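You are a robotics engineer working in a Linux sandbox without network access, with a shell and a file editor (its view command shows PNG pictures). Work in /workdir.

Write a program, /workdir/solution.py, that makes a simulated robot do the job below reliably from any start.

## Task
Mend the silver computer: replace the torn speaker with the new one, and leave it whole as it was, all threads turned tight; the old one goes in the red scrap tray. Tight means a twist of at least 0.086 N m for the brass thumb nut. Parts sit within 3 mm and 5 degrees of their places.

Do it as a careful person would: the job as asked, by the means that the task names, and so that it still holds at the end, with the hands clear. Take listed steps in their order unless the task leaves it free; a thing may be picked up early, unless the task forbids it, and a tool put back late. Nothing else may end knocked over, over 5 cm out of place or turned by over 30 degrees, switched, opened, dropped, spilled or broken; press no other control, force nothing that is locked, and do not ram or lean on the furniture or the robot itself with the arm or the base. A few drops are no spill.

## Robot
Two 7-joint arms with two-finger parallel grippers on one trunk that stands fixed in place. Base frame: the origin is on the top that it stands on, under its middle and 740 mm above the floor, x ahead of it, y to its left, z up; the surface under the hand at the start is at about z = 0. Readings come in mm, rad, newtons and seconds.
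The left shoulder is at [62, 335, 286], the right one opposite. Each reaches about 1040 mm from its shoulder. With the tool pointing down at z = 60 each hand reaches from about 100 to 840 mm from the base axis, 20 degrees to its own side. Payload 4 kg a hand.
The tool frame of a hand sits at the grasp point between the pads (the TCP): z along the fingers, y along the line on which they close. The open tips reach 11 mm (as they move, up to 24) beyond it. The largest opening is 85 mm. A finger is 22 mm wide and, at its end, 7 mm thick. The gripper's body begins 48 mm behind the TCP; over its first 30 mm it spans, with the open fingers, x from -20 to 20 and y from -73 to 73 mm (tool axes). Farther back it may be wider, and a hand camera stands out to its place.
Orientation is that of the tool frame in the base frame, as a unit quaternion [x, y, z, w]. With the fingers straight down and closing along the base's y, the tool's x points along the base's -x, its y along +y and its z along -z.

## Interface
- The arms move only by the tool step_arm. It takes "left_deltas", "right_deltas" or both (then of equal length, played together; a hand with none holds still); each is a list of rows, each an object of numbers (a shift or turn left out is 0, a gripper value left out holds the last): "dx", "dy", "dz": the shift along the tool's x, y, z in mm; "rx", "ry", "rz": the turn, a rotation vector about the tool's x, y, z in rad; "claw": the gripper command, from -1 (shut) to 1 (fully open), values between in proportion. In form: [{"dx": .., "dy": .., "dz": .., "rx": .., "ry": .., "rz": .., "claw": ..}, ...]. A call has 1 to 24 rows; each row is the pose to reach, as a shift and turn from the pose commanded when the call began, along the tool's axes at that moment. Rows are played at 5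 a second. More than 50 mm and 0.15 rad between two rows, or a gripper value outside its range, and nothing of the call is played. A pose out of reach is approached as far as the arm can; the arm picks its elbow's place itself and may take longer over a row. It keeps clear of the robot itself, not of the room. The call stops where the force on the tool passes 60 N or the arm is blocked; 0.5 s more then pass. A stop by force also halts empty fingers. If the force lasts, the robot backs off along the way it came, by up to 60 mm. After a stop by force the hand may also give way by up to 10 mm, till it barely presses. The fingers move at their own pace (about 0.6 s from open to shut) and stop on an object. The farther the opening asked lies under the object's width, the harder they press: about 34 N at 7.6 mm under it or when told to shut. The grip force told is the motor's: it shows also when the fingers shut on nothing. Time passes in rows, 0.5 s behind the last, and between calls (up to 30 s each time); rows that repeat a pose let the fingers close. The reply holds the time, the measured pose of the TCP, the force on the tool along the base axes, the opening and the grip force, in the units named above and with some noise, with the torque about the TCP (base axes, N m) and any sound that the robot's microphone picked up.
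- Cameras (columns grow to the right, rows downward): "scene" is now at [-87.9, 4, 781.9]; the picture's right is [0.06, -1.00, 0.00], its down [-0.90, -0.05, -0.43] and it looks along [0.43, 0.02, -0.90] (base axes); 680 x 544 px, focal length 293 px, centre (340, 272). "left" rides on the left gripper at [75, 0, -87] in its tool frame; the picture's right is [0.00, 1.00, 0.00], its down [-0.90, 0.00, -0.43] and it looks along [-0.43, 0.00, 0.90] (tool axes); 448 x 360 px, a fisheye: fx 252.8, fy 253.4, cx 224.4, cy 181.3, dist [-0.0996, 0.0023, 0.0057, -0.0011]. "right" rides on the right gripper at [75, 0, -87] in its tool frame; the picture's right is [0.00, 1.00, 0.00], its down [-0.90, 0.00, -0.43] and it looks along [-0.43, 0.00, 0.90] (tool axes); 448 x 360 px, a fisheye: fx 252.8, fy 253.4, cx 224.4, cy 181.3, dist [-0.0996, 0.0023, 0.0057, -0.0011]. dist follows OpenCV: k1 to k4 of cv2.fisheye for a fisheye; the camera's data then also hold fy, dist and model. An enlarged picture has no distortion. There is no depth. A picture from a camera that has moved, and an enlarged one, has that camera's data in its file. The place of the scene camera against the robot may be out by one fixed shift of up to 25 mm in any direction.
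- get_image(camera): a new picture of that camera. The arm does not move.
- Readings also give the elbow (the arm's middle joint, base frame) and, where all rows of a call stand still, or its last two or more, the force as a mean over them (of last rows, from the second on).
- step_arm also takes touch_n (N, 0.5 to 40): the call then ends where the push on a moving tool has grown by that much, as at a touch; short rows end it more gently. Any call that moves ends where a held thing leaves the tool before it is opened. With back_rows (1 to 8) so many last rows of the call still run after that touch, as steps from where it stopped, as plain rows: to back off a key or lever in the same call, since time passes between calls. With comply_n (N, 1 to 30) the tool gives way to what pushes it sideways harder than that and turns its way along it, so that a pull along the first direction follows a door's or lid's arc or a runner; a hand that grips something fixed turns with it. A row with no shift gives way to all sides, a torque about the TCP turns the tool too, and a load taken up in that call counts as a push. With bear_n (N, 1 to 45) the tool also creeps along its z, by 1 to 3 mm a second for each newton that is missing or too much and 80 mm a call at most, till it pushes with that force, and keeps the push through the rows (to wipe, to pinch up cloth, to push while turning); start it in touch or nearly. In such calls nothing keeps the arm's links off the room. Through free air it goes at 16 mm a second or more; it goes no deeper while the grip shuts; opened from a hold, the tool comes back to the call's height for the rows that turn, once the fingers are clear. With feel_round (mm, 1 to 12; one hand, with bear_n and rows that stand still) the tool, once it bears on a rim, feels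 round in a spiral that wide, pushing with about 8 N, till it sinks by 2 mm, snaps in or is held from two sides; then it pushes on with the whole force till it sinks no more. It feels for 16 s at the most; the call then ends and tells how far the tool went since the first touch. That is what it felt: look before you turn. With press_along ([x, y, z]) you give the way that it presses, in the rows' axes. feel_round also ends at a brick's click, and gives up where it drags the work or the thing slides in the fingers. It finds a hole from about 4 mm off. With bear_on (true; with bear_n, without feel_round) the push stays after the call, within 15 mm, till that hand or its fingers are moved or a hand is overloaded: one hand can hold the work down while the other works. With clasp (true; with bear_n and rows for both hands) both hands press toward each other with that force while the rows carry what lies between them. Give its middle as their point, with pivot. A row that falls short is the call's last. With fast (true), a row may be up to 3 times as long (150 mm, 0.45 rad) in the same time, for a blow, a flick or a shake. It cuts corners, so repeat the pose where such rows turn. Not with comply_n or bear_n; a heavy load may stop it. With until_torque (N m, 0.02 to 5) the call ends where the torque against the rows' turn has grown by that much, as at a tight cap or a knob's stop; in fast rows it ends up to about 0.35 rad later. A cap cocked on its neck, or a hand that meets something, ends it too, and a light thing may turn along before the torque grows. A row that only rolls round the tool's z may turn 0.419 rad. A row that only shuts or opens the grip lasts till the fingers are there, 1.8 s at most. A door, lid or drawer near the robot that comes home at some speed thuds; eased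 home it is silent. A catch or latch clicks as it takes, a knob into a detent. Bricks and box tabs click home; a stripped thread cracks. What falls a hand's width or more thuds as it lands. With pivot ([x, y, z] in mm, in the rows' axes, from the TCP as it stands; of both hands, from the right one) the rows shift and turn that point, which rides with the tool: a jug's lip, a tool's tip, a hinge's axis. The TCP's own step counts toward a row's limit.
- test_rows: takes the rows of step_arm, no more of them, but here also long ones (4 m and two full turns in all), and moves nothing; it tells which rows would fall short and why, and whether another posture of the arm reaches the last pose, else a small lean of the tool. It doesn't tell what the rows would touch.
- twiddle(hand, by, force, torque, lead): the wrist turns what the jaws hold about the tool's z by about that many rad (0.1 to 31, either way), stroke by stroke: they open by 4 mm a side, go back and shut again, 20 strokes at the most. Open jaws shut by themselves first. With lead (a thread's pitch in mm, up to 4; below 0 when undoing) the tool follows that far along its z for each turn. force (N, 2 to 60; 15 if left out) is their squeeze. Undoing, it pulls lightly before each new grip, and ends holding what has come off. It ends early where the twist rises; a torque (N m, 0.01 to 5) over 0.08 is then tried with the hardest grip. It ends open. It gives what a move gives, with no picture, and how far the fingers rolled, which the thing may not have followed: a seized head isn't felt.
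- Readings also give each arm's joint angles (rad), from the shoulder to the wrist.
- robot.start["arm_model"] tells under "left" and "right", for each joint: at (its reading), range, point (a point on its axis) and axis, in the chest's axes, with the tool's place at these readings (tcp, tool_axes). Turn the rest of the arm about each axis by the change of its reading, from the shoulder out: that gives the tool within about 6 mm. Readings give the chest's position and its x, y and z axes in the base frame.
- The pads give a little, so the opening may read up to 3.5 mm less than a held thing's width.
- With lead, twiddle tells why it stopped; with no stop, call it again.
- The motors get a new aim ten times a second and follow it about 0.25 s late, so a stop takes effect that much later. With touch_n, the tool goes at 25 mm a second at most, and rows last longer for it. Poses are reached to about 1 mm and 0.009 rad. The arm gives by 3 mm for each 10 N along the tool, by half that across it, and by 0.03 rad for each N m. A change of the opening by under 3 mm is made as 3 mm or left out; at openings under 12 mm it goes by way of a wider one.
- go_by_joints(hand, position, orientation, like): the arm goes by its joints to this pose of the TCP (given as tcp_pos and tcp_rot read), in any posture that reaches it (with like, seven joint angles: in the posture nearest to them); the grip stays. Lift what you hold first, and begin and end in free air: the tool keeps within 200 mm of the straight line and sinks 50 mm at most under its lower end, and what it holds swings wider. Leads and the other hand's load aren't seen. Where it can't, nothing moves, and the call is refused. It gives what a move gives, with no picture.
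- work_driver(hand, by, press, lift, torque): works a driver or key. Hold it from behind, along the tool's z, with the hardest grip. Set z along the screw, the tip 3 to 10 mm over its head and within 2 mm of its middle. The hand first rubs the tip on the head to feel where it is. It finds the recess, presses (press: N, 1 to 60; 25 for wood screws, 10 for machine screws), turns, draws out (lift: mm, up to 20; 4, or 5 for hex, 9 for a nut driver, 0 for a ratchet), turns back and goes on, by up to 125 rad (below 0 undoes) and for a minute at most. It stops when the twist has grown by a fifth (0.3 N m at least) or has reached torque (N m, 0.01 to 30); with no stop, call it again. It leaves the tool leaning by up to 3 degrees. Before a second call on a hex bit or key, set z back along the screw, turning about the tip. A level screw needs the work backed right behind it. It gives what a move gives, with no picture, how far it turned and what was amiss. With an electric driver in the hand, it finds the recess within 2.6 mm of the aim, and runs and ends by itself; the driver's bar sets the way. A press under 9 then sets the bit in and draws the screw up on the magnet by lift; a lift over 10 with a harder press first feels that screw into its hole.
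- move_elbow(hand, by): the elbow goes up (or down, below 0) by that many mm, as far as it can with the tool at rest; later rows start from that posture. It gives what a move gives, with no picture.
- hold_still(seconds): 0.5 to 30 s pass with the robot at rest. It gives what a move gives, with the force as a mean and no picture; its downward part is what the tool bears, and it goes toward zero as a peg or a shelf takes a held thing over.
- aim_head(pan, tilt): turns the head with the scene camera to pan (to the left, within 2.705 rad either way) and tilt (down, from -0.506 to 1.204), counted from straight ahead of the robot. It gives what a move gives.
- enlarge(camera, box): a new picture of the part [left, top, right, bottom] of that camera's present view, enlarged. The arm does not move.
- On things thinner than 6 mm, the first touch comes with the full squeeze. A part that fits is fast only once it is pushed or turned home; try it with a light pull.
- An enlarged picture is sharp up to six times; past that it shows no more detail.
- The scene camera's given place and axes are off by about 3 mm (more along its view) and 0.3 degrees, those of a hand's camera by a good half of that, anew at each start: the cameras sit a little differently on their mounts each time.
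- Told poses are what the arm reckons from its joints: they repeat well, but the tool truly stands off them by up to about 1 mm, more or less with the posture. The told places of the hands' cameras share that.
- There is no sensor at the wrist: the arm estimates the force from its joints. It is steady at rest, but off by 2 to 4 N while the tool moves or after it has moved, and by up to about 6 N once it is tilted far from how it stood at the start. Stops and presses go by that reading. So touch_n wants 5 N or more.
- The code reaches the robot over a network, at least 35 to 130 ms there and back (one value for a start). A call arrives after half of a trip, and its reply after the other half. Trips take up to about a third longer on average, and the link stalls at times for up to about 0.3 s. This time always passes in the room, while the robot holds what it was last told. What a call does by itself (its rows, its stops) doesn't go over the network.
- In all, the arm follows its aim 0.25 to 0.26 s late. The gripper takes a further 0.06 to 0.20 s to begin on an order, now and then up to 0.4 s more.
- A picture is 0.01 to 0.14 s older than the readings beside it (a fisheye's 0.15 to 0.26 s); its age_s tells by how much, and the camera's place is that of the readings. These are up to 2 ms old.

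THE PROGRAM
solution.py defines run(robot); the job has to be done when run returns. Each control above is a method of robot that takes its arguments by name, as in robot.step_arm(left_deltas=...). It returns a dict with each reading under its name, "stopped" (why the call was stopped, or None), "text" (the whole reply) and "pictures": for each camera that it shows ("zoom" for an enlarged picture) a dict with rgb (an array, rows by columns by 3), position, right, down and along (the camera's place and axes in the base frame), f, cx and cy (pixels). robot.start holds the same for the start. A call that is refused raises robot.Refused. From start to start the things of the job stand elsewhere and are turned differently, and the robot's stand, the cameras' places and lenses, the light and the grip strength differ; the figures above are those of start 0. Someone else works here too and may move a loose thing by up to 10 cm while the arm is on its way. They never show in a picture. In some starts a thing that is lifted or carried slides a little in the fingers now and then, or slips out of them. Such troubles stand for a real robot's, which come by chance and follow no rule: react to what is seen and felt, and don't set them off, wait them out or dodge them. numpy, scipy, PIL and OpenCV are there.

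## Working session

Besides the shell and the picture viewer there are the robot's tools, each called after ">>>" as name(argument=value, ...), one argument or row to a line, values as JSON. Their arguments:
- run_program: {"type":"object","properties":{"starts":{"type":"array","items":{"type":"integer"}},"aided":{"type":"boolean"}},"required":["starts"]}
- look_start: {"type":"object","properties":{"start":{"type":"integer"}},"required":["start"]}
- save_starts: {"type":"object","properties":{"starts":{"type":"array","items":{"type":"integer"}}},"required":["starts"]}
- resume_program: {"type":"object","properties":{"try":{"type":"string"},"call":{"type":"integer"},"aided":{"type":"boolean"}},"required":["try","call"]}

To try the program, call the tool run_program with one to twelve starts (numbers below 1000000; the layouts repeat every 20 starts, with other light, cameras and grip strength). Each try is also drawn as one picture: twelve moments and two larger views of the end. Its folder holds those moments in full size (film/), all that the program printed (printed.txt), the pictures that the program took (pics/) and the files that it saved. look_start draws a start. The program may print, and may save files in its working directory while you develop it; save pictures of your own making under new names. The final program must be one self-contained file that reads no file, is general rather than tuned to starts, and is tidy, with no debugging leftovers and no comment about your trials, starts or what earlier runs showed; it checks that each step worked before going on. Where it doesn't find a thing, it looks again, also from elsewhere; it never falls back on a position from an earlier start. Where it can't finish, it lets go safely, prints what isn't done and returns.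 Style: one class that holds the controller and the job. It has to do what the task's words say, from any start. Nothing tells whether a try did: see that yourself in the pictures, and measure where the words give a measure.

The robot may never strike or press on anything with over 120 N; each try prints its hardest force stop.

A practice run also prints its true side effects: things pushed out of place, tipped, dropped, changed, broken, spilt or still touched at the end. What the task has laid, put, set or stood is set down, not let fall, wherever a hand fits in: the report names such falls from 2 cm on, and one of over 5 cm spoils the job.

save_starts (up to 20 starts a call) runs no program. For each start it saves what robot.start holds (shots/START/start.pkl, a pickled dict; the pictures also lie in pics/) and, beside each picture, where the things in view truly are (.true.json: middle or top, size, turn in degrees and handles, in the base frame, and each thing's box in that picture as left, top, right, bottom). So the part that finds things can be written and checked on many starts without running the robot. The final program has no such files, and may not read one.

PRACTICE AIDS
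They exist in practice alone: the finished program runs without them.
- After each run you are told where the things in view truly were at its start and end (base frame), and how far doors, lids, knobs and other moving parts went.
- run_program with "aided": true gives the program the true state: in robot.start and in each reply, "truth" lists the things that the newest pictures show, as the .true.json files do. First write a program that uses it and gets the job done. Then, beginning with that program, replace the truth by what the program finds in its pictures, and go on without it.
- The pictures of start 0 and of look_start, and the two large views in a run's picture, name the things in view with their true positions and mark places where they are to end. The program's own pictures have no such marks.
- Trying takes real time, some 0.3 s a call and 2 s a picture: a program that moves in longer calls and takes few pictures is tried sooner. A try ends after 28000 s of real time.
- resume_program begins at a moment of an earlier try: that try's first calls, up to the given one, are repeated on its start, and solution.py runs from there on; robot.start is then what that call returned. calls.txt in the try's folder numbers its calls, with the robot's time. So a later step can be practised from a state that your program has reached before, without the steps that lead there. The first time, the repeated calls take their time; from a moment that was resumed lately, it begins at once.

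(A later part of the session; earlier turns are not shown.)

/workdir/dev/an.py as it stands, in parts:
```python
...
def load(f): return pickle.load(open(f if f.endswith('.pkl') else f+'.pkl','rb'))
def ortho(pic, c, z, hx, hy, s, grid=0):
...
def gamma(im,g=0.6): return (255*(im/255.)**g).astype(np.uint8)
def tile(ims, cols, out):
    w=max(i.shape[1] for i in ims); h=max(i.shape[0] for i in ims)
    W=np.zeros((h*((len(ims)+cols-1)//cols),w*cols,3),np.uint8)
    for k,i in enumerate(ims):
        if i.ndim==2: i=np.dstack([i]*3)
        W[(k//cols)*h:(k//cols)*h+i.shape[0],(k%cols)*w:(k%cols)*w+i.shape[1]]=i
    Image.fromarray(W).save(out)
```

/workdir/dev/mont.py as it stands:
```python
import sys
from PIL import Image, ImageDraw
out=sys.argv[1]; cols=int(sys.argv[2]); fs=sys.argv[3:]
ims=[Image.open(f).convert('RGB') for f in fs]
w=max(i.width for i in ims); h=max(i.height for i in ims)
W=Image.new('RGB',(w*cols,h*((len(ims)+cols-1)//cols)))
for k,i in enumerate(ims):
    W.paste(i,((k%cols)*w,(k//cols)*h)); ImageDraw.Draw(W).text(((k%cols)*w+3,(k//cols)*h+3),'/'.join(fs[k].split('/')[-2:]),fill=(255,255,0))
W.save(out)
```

```bash
cd /workdir; head -75 runs/013_start0/printed.txt | cut -c1-220; cd runs/013_start0; python3 ../../dev/mont.py ../../pics/m1.png 4 s0.png s1.png s2.png s3.png s4.png s5.png s6.png s7.png e0_all.png e0_m.png e1_all.png e1_m.png e2_all.png e2_m.png guard0.png link0.png
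```

```text
[down] t=328.4 right p=[264.9  71.9  44. ] yaw=-89.8 z=[ 0.003  0.    -1.   ] F=[-0.5, 0.1, 1.4] M=[-0.12, -0.15, 0.09] open=52.4 grip=0.1
[grip] t=329.9 right p=[265.4  72.6  44.7] yaw=-90.5 z=[ 0.008  0.003 -1.   ] F=[2.8, 0.0, 2.5] M=[-0.12, -0.12, 0.07] open=43.2 grip=33.3
[lift] t=332.0 right p=[264.6  72.1  57.6] yaw=-90.4 z=[ 0.007  0.001 -1.   ] F=[0.3, 0.4, -0.7] M=[-0.14, 0.07, -0.11] open=43.2 grip=34.4
    T torn speaker [250.0, 114.0, 48.0] -90.0 1 [42.0, 54.0]
    T torn speaker [431.0, -141.0, 47.0] -90.0 1 [40.0, 53.0]
[tray] t=339.9 right p=[ 445.1 -183.8   41.6] yaw=-90.5 z=[ 0.007  0.001 -1.   ] F=[-0.9, -0.3, 1.3] M=[0.09, -0.02, 0.19] open=43.2 grip=33.6
      >> stopped in row 9 (right hand): the force on the tool changed by as much as was asked; the commanded pose now lies on the row's line, as far along as the tool got
    T torn speaker [431.0, -142.0, 18.0] -90.0 0 [12.0, 23.0]
    T red scrap tray [436.0, -141.0, 18.0] -90.0 0 [8.0, 28.0]
[regrip] t=361.8 right p=[ 445.7 -183.    42.7] yaw=-90.3 z=[ 0.009  0.008 -1.   ] F=[0.3, -1.2, 3.1] M=[0.25, 0.1, 0.16] open=42.8 grip=33.7
    T torn speaker [251.0, 114.0, 47.0] -90.0 0 [41.0, 53.0]
[seat] t=371.1 right p=[266.1  73.3  45.6] yaw=-90.6 z=[ 0.007  0.001 -1.   ] F=[0.1, -0.3, 2.3] M=[0.07, -0.21, 0.18] open=42.8 grip=33.2
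      >> stopped in row 12 (right hand): the force on the tool changed by as much as was asked; the commanded pose now lies on the row's line, as far along as the tool got
    T torn speaker [252.0, 114.0, 20.0] -90.0 0 [15.0, 26.0]
    T torn speaker [252.0, 114.0, 20.0] -90.0 0 [15.0, 26.0]
    T silver computer [308.0, 189.0, 22.0] -90.0 0 [8.0, 35.0]
[fetch] t=380.2 right p=[471.3  40.4  38.3] yaw=-90.6 z=[ 0.004 -0.001 -1.   ] F=[-1.8, 0.3, 2.2] M=[-0.04, -0.17, 0.22] open=56.8 grip=33.7
    T green speaker guard [265.0, 60.0, 44.0] -90.0 0 [38.0, 50.0]
[touch] t=387.7 right p=[265.4  82.6  48.5] yaw=-89.8 z=[ 0.003  0.    -1.   ] F=[-0.2, -0.1, 1.7] M=[-0.06, -0.04, 0.09] open=56.8 grip=32.8
      >> stopped in row 6 (right hand): the force on the tool changed by as much as was asked; the commanded pose now lies on the row's line, as far along as the tool got
    T green speaker guard [265.0, 61.0, 24.0] -90.0 0 [18.0, 31.0]
[bear12] t=389.8 right p=[265.4  83.   48.2] yaw=-90.0 z=[ 0.003  0.    -1.   ] F=[-1.8, -2.1, 11.7] M=[-0.34, -0.05, 0.07] open=56.8 grip=32.5
    T green speaker guard [265.0, 62.0, 24.0] -90.0 0 [18.0, 30.0]
[bear18] t=392.0 right p=[265.5  83.1  48.1] yaw=-90.0 z=[ 0.003  0.    -1.   ] F=[-3.0, -2.8, 19.4] M=[-0.44, -0.02, 0.04] open=56.8 grip=32.9
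    T green speaker guard [266.0, 62.0, 24.0] -90.0 0 [18.0, 30.0]
[bear24] t=394.1 right p=[265.2  82.8  47.4] yaw=-90.1 z=[ 0.001  0.004 -1.   ] F=[-4.4, -5.7, 21.9] M=[-0.44, 0.14, -0.09] open=56.8 grip=33.0
      >> heard: snap
    T green speaker guard [265.0, 61.0, 23.0] -90.0 0 [17.0, 29.0]
[bear30] t=396.3 right p=[265.3  82.9  47.4] yaw=-90.1 z=[ 0.001  0.004 -1.   ] F=[-5.8, -8.7, 29.9] M=[-0.05, 0.02, -0.12] open=56.8 grip=33.1
    T green speaker guard [265.0, 61.0, 23.0] -90.0 0 [17.0, 29.0]
[bear36] t=398.4 right p=[265.4  82.9  47.3] yaw=-90.2 z=[ 0.001  0.007 -1.   ] F=[-6.9, -11.3, 38.8] M=[-0.18, -0.04, -0.11] open=57.1 grip=33.1
    T green speaker guard [265.0, 62.0, 23.0] -90.0 0 [17.0, 29.0]
[back] t=399.2 right p=[265.4  82.9  47.4] yaw=-90.0 z=[ 0.001  0.007 -1.   ] F=[-1.4, 0.1, 1.5] M=[-0.16, -0.13, 0.03] open=56.8 grip=33.4
      >> stopped in row 1 (right hand): the force on the tool changed by as much as was asked; the commanded pose now lies on the row's line, as far along as the tool got
    T green speaker guard [265.0, 62.0, 23.0] -90.0 0 [17.0, 29.0]
    T green speaker guard [265.0, 62.0, 23.0] -90.0 0 [17.0, 29.0]
    T silver computer [308.0, 190.0, 22.0] -90.0 0 [8.0, 35.0]
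[fetch] t=408.9 right p=[470.3 151.2  35.8] yaw=-179.7 z=[ 0.  0. -1.] F=[-1.0, 0.2, 1.4] M=[0.01, -0.14, 0.09] open=16.0 grip=33.5
    T white speaker link [286.0, 185.0, 56.0] -90.0 0 [52.0, 60.0]
[touch] t=416.9 right p=[286.4 184.2  54.1] yaw=179.9 z=[ 0.004  0.002 -1.   ] F=[-0.4, 0.4, 1.0] M=[-0.24, -0.15, 0.15] open=16.0 grip=33.5
      >> stopped in row 9 (right hand): the force on the tool changed by as much as was asked; the commanded pose now lies on the row's line, as far along as the tool got
    T white speaker link [286.0, 184.0, 31.0] -90.0 1 [27.0, 35.0]
[bear12] t=419.0 right p=[286.7 184.6  53.7] yaw=179.9 z=[ 0.006  0.004 -1.   ] F=[-1.0, -3.2, 12.7] M=[-0.32, -0.12, 0.15] open=16.0 grip=33.4
    T white speaker link [286.0, 184.0, 31.0] -90.0 1 [27.0, 35.0]
[bear18] t=421.2 right p=[286.8 184.7  53.7] yaw=179.9 z=[ 0.006 -0.002 -1.   ] F=[-2.4, -5.3, 17.6] M=[-0.37, -0.17, 0.23] open=16.0 grip=33.2
    T white speaker link [286.0, 184.0, 31.0] -90.0 1 [27.0, 35.0]
[bear24] t=423.3 right p=[286.9 184.   53. ] yaw=179.9 z=[ 0.004 -0.002 -1.   ] F=[-2.8, -6.7, 23.7] M=[-0.57, 0.05, 0.21] open=16.0 grip=33.5
      >> heard: snap
    T white speaker link [286.0, 184.0, 30.0] -90.0 0 [26.0, 34.0]
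[bear30] t=425.5 right p=[286.9 184.1  52.9] yaw=179.9 z=[ 0.004 -0.    -1.   ] F=[-4.0, -9.2, 30.7] M=[-0.63, 0.07, 0.21] open=16.0 grip=34.1
    T white speaker link [286.0, 184.0, 30.0] -90.0 0 [26.0, 34.0]
[bear36] t=427.6 right p=[287.  184.2  52.9] yaw=179.9 z=[ 0.004 -0.002 -1.   ] F=[-5.1, -11.0, 35.8] M=[-0.72, 0.04, 0.2] open=16.0 grip=33.0
    T white speaker link [286.0, 184.0, 30.0] -90.0 0 [26.0, 34.0]
[back] t=429.8 right p=[287.  184.3  52.9] yaw=179.9 z=[ 0.006 -0.002 -1.   ] F=[-4.5, -9.8, 32.5] M=[-0.66, 0.01, 0.2] open=16.0 grip=33.7
    T white speaker link [286.0, 184.0, 30.0] -90.0 0 [26.0, 34.0]
[SHORT] t=432.9 right p=[286.1 184.2  65.7] yaw=179.9 z=[ 0.006 -0.    -1.   ] F=[1.1, 0.0, -1.4] M=[-0.16, 0.14, -0.06] open=28.1 grip=0.0
time_s: 432.9
left_tcp_pos: [399.8, 519.6, 330.6]
left_tcp_rot: [0.0, 1.0, 0.0, 0.001]
left_contact_force: [0.9, -1.3, -0.8]
left_moment: [0.28, 0.11, -0.07]
left_opening: 85.2
left_grip_force: 0.0
left_joint angles: [0.244, 0.253, 0.983, 1.593, -0.213, 1.408, -2.386]
left_elbow: [169.0, 311.0, 692.2]
right_tcp_pos: [286.1, 184.2, 65.7]
right_tcp_rot: [1.0, -0.001, 0.003, 0.0]
right_contact_force: [1.1, 0.0, -1.4]
right_moment: [-0.16, 0.14, -0.06]
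right_opening: 28.1
right_grip_force: 0.0
right_joint angles: [1.487, 0.899, 0.618, 1.408, -0.559, 1.011, -0.754]
right_elbow: [94.0, 0.1, 544.8]
right joints allow a turn about the tool's z of: [2.618, -4.887]
chest position: [-0.0, -0.1, 285.7]
```

View /workdir/pics/m1.png

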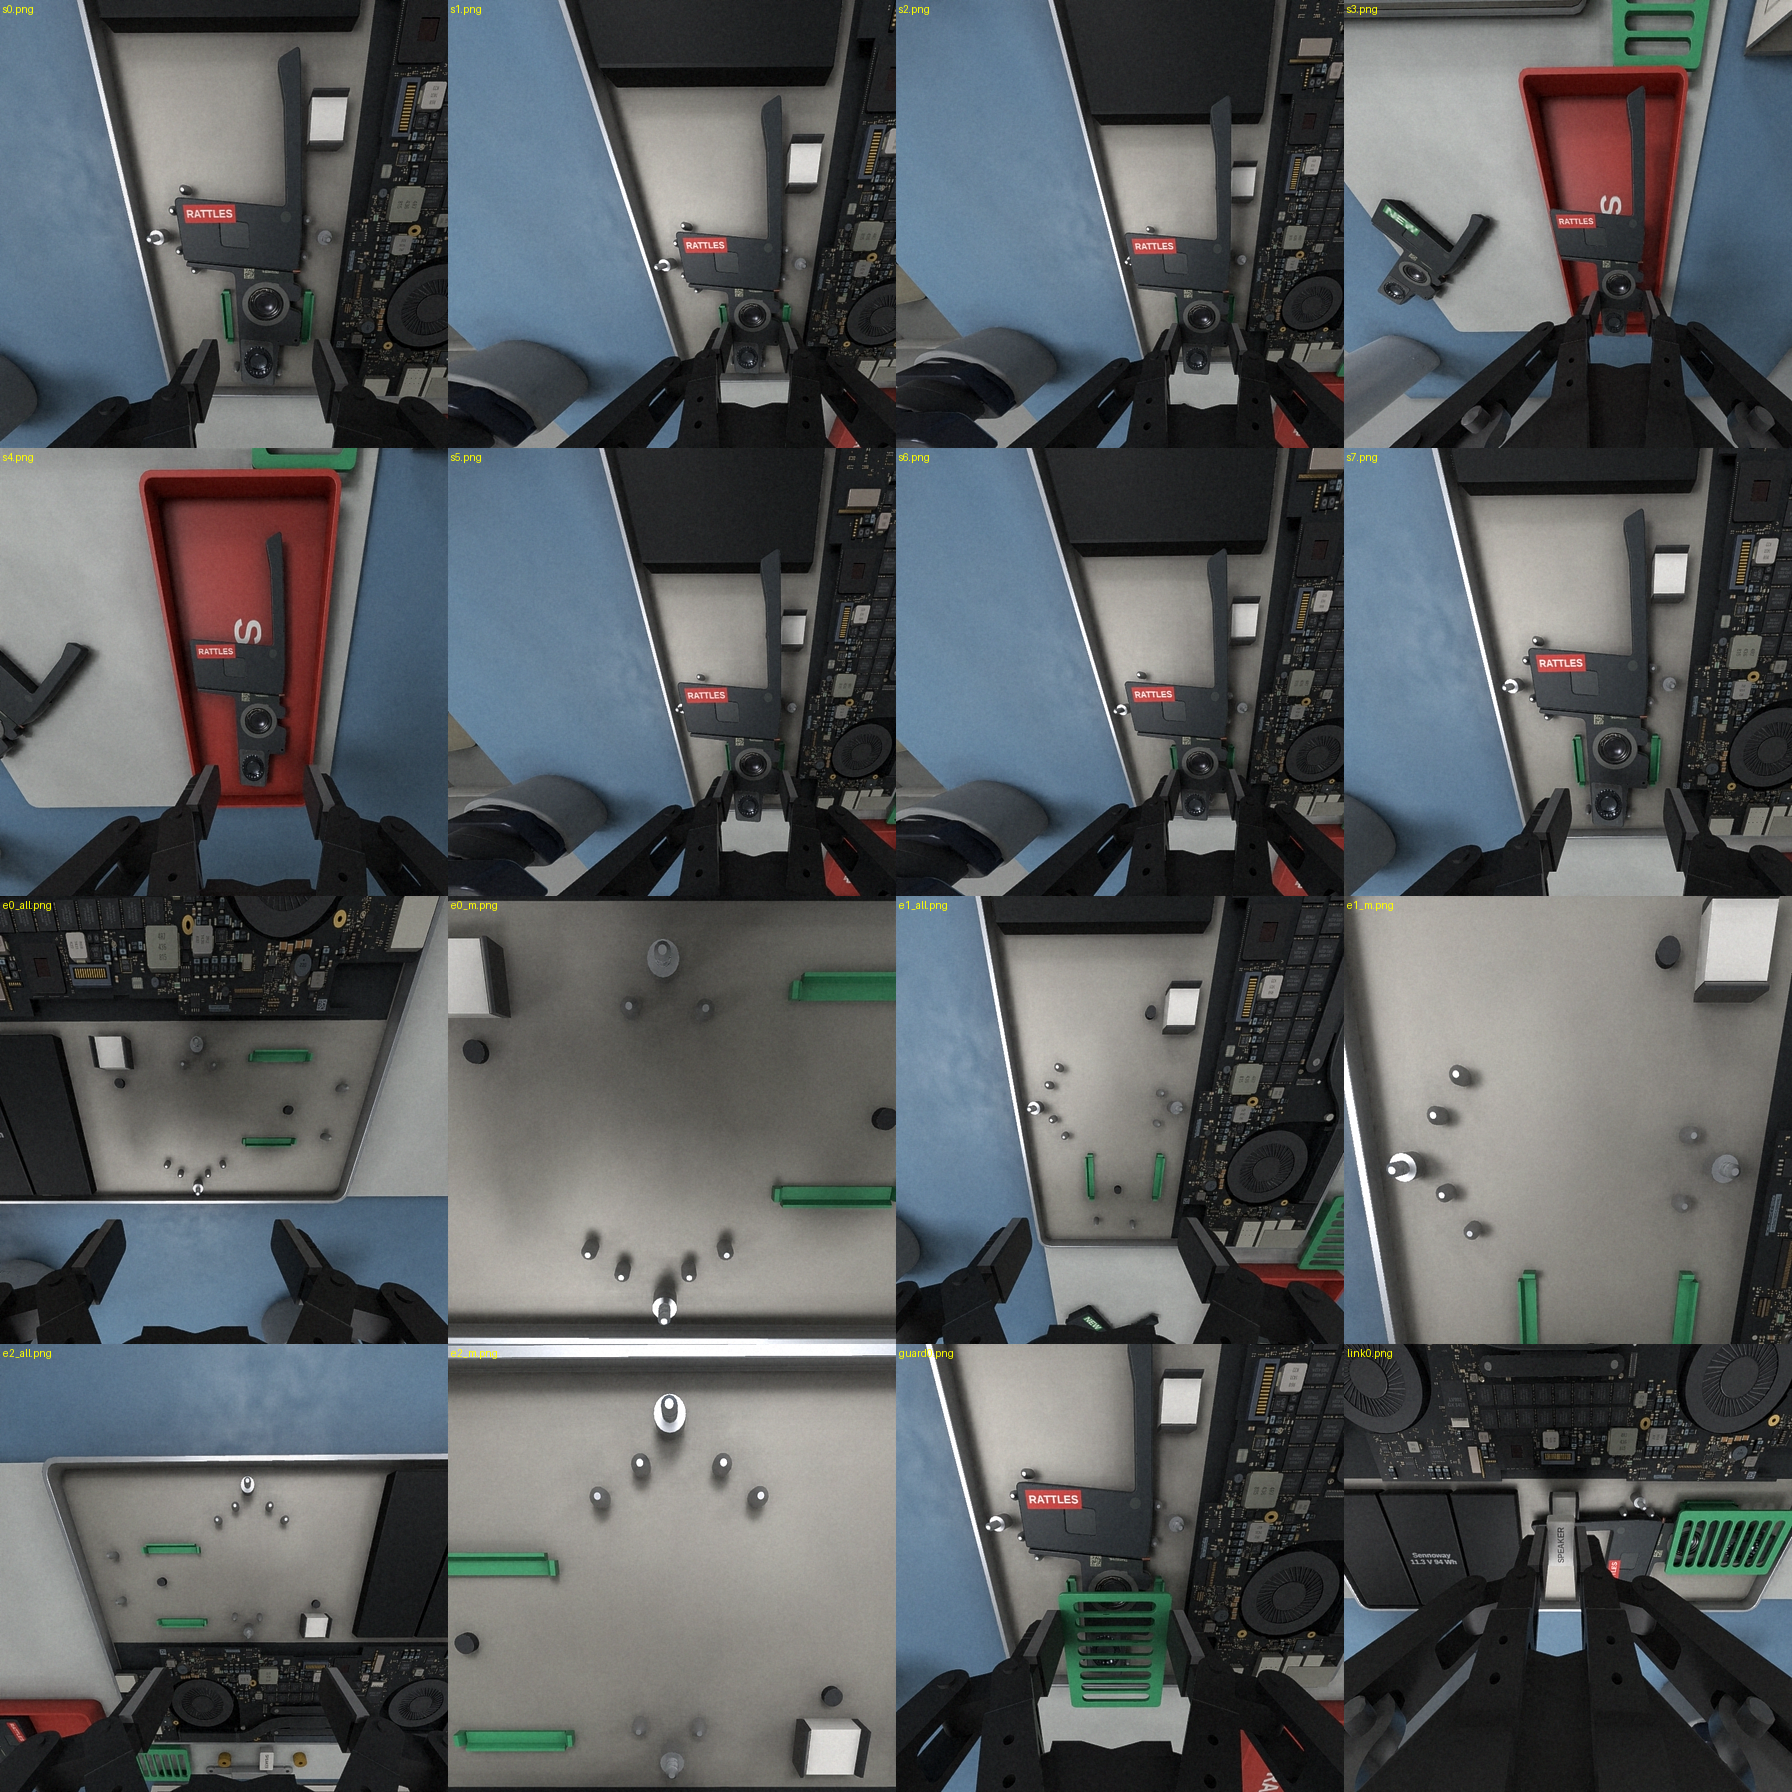

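```bash
cd /workdir; grep -h -i -E "row|reach" runs/00[3-9]*/printed.txt runs/010_start*/printed.txt | grep -v "stopped in row" | cut -c1-330 | sort | uniq | awk 'NR%6==1' | head -20; cat > dev/v1.py <<'E'
from an import *
def cor(p,d=(-1.6,1.55,0)):
    p=dict(p); R=Rot.from_quat(p['readings']['right_tcp_rot']).as_matrix(); p['position']=np.array(p['position'])+R@np.array(d); return p
if __name__=='__main__':
    ims=[]
    for f in ['012_start0/c1_all','012_start0/c3_all']:
        p=cor(load('runs/'+f)); ims.append(gamma(ortho(p,(253,115),25.5,52,105,8,10),0.6))
    tile(ims,1,'pics/m1.png')
E
PYTHONPATH=dev python3 dev/v1.py
```

```text
      >> right hand out of reach, approached as far as the arm can: row 4 (row 4: joint 7 at its end (1 is at the shoulder); short by 11.0 mm and 0.14 rad)Traceback (most recent call last):
  File "/workdir/dev/v1.py", line 1, in <module>
    from an import *
  File "/workdir/dev/an.py", line 1, in <module>
    import sys, pickle, glob, numpy as np, cv2
ModuleNotFoundError: No module named 'cv2'
```

View /workdir/pics/m1.png

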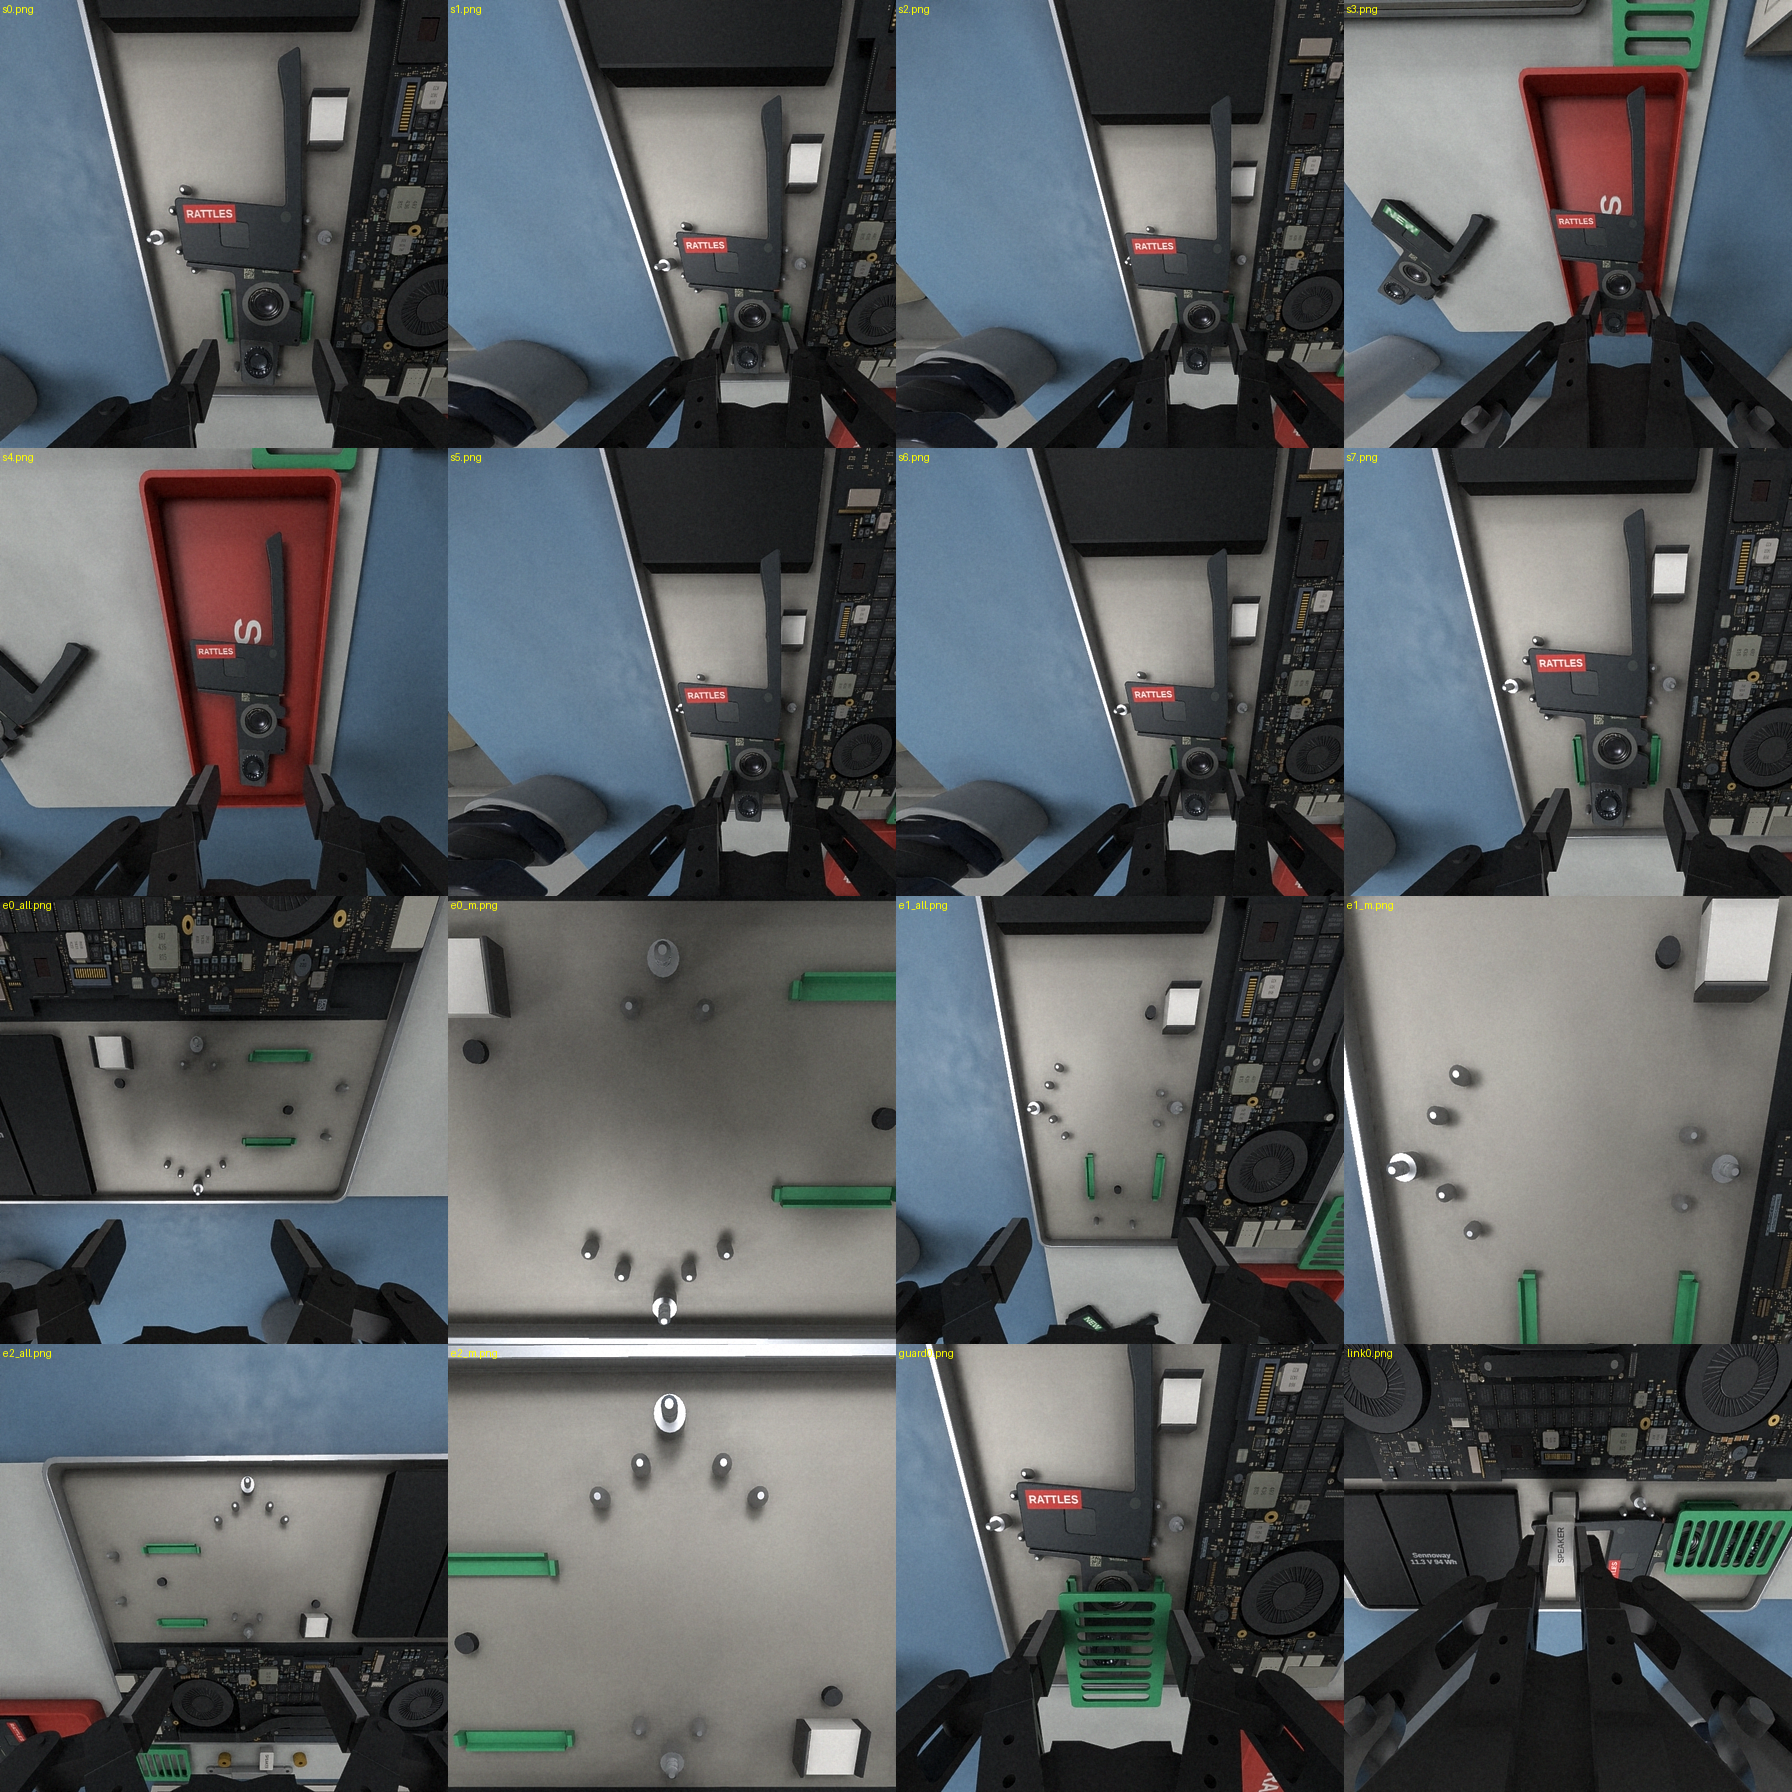

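```bash
cd /workdir; rm pics/m1.png; python3 dev/v1.py
```

```text
(no output)
```

View /workdir/pics/m1.png

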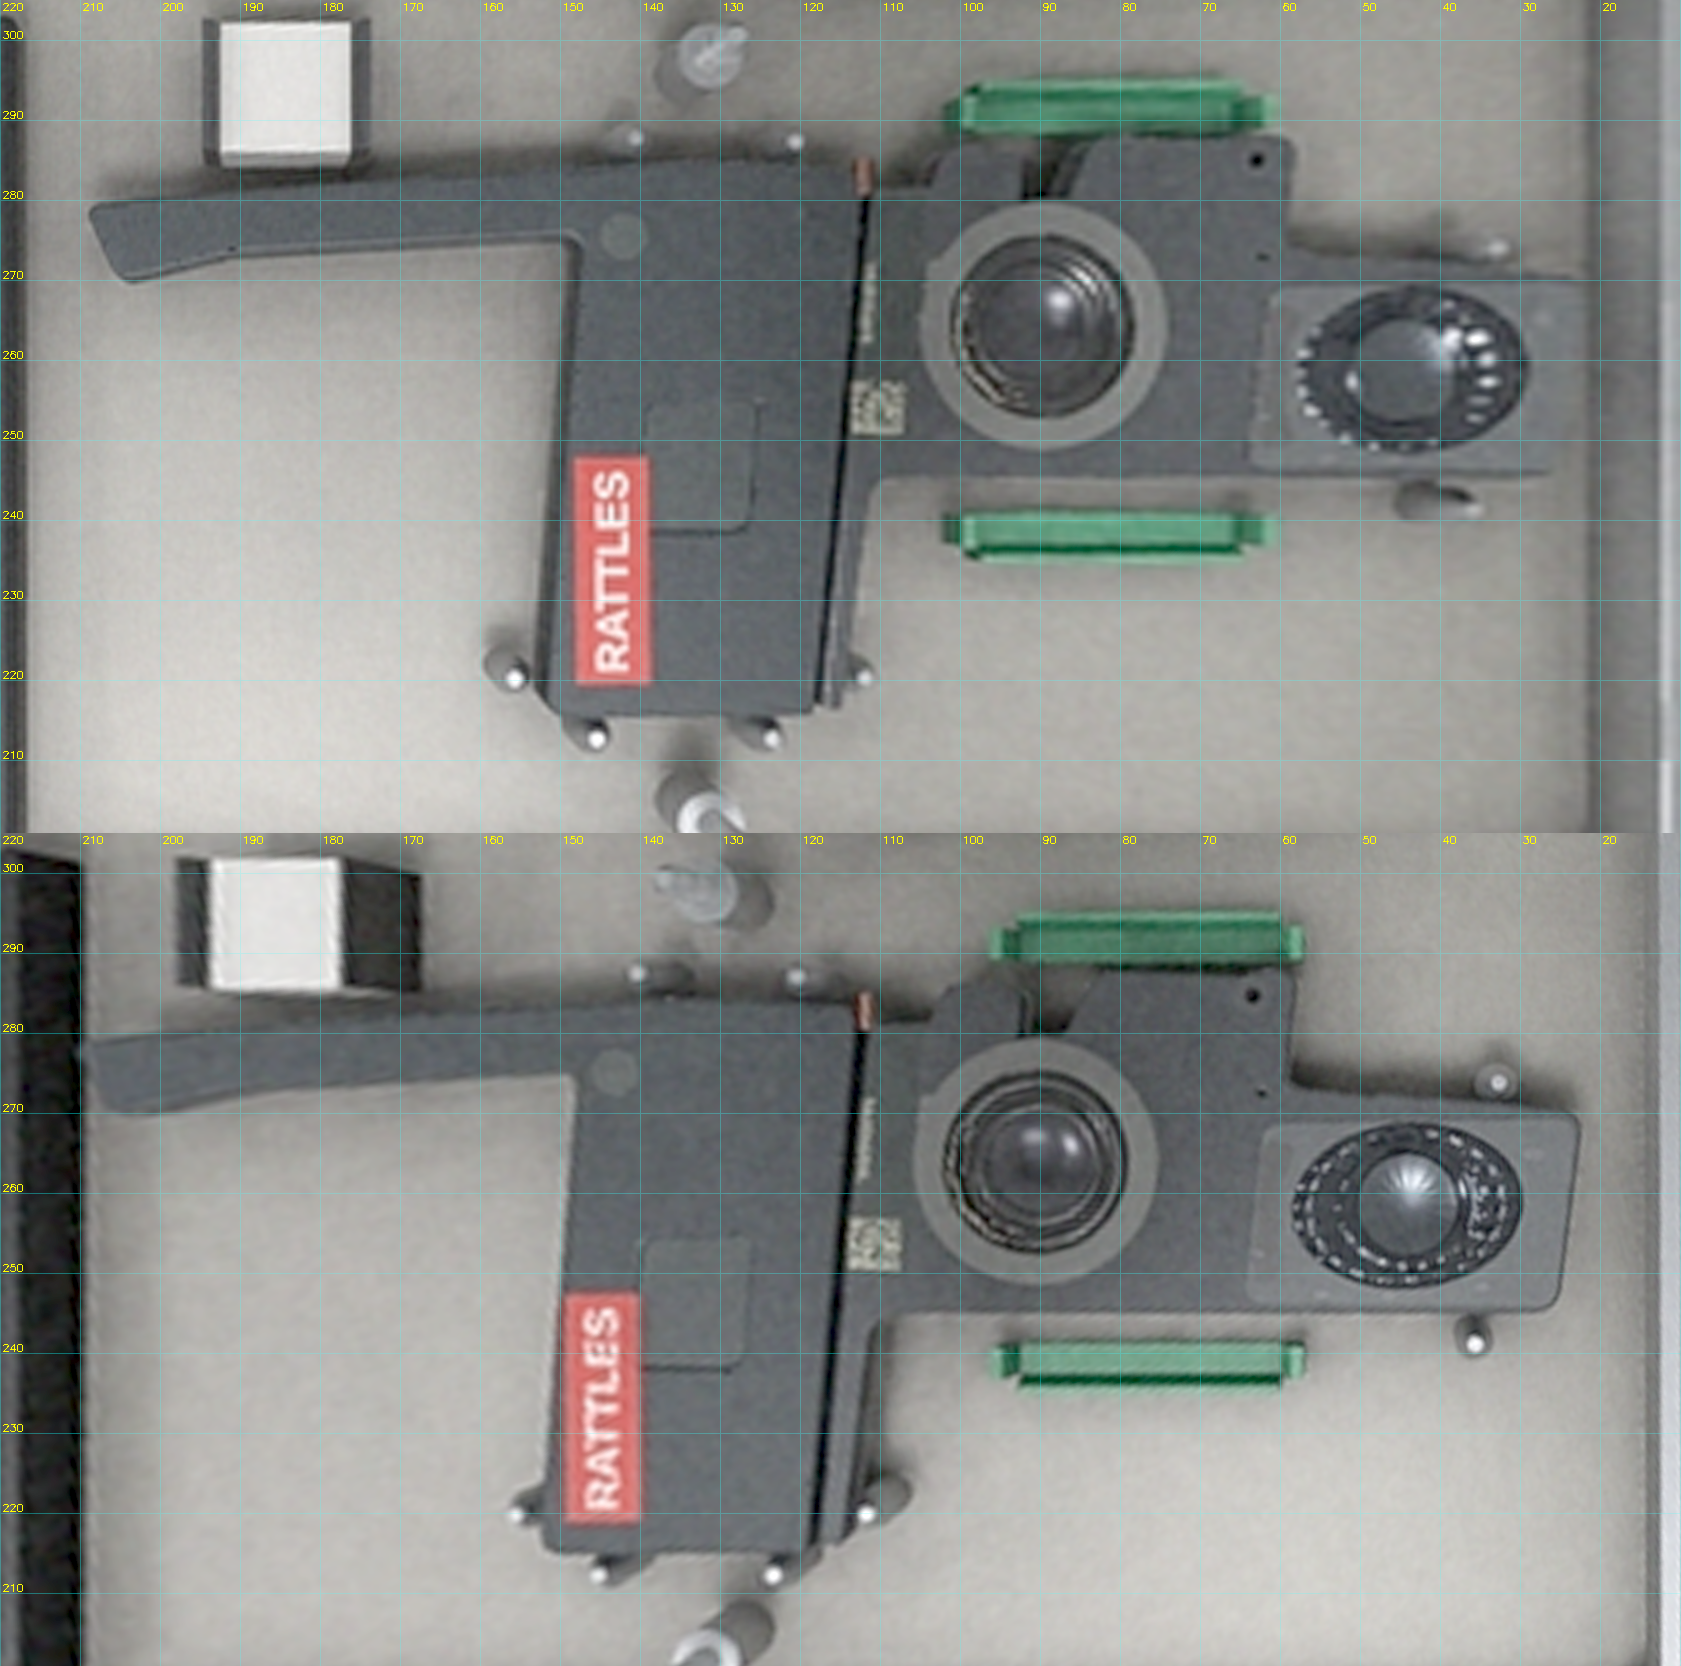

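```bash
cd /workdir; cat > dev/v2.py <<'E'
from v1 import *
ims=[]
for f,z in [('013_start0/e0_all',15),('013_start0/e1_all',15),('013_start0/e2_all',15)]:
    p=cor(load('runs/'+f)); ims.append(gamma(ortho(p,(270,125),z,95,130,3.6,10),0.6))
p=cor(load('runs/013_start0/link0')); ims.append(gamma(ortho(p,(330,175),20,95,130,3.6,10),0.6))
tile(ims,2,'pics/m1.png')
E
python3 dev/v2.py
```

```text
(no output)
```

View /workdir/pics/m1.png

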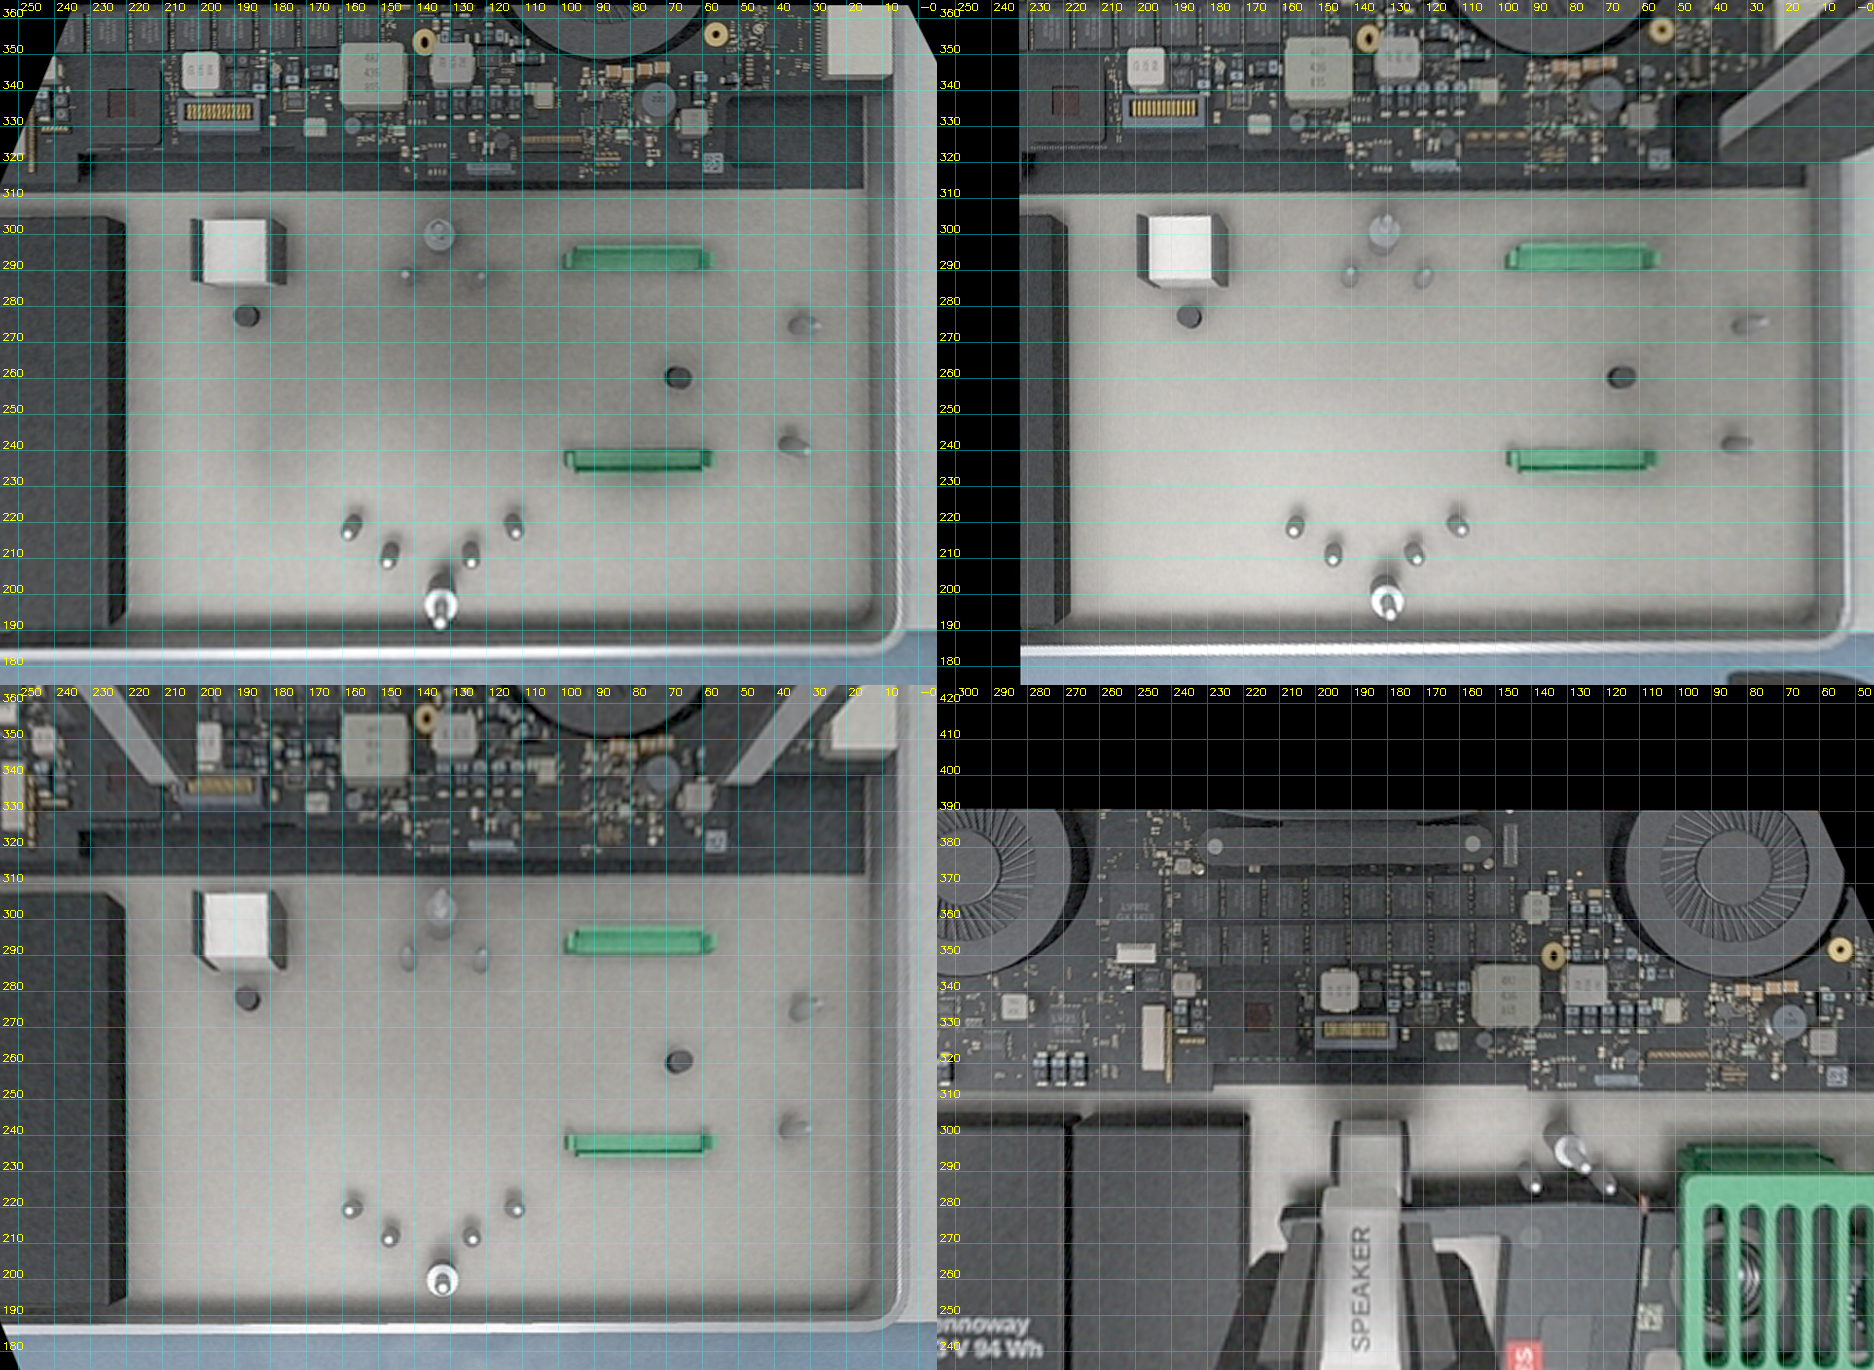

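```bash
cd /workdir; cat > dev/v3.py <<'E'
from v1 import *
ims=[]
for i in (0,1,3):
    ims.append(gamma(ortho(cor(load(f'runs/005_start0/b{i}_guard')),(266,62),29,35,48,6.4,10),0.7))
for i in (0,1,2):
    ims.append(gamma(ortho(cor(load(f'runs/005_start0/b{i}_link')),(287,184),34,22,30,10.2,5),0.8))
for i in (0,1,2):
    ims.append(gamma(ortho(cor(load(f'runs/011_start0/b{i}_brk')),(251,131),28,58,20,4*1.5,5),0.8)[:,:,:].transpose(1,0,2)[:,:614])
tile(ims,3,'pics/m1.png')
E
python3 dev/v3.py; ls runs/011_start0/*.png runs/007_start0/*.png runs/005_start0/*.png runs/010_start1/*.png| xargs -n1 basename | tr '\n' ' '
```

```text
b0.png b0_brk.png b0_guard.png b0_link.png b0_nutA.png b0_nutB.png b1.png b1_brk.png b1_guard.png b1_link.png b1_nutA.png b1_nutB.png b2.png b2_brk.png b2_guard.png b2_link.png b2_nutA.png b2_nutB.png b3.png b3_brk.png b3_guard.png b3_link.png b3_nutA.png b3_nutB.png film.png s.png b0_guard.png b0_link.png b1_guard.png b1_link.png b2_guard.png b2_link.png film.png guard_0.png guard_1.png guard_2.png guard_3.png guard_4.png link_0.png link_1.png link_2.png link_3.png link_4.png film.png n0.png n1.png v0.png v1.png b0_brk.png b0_stud.png b1_brk.png b1_stud.png brk_0.png brk_1.png brk_2.png c0_all.png c0_box.png c1_all.png c1_box.png c2_all.png c2_box.png film.png nut_held202.png nut_held298.png nut_park202.png nut_park298.png Traceback (most recent call last):
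  File "/workdir/dev/v3.py", line 8, in <module>
    ims.append(gamma(ortho(cor(load(f'runs/011_start0/b{i}_brk')),(251,131),28,58,20,4*1.5,5),0.8)[:,:,:].transpose(1,0,2)[:,:614])
                               ~~~~^^^^^^^^^^^^^^^^^^^^^^^^^^^^^
  File "/workdir/dev/an.py", line 5, in load
    def load(f): return pickle.load(open(f if f.endswith('.pkl') else f+'.pkl','rb'))
                                    ~~~~^^^^^^^^^^^^^^^^^^^^^^^^^^^^^^^^^^^^^^^^^^^^
FileNotFoundError: [Errno 2] No such file or directory: 'runs/011_start0/b2_brk.pkl'
```

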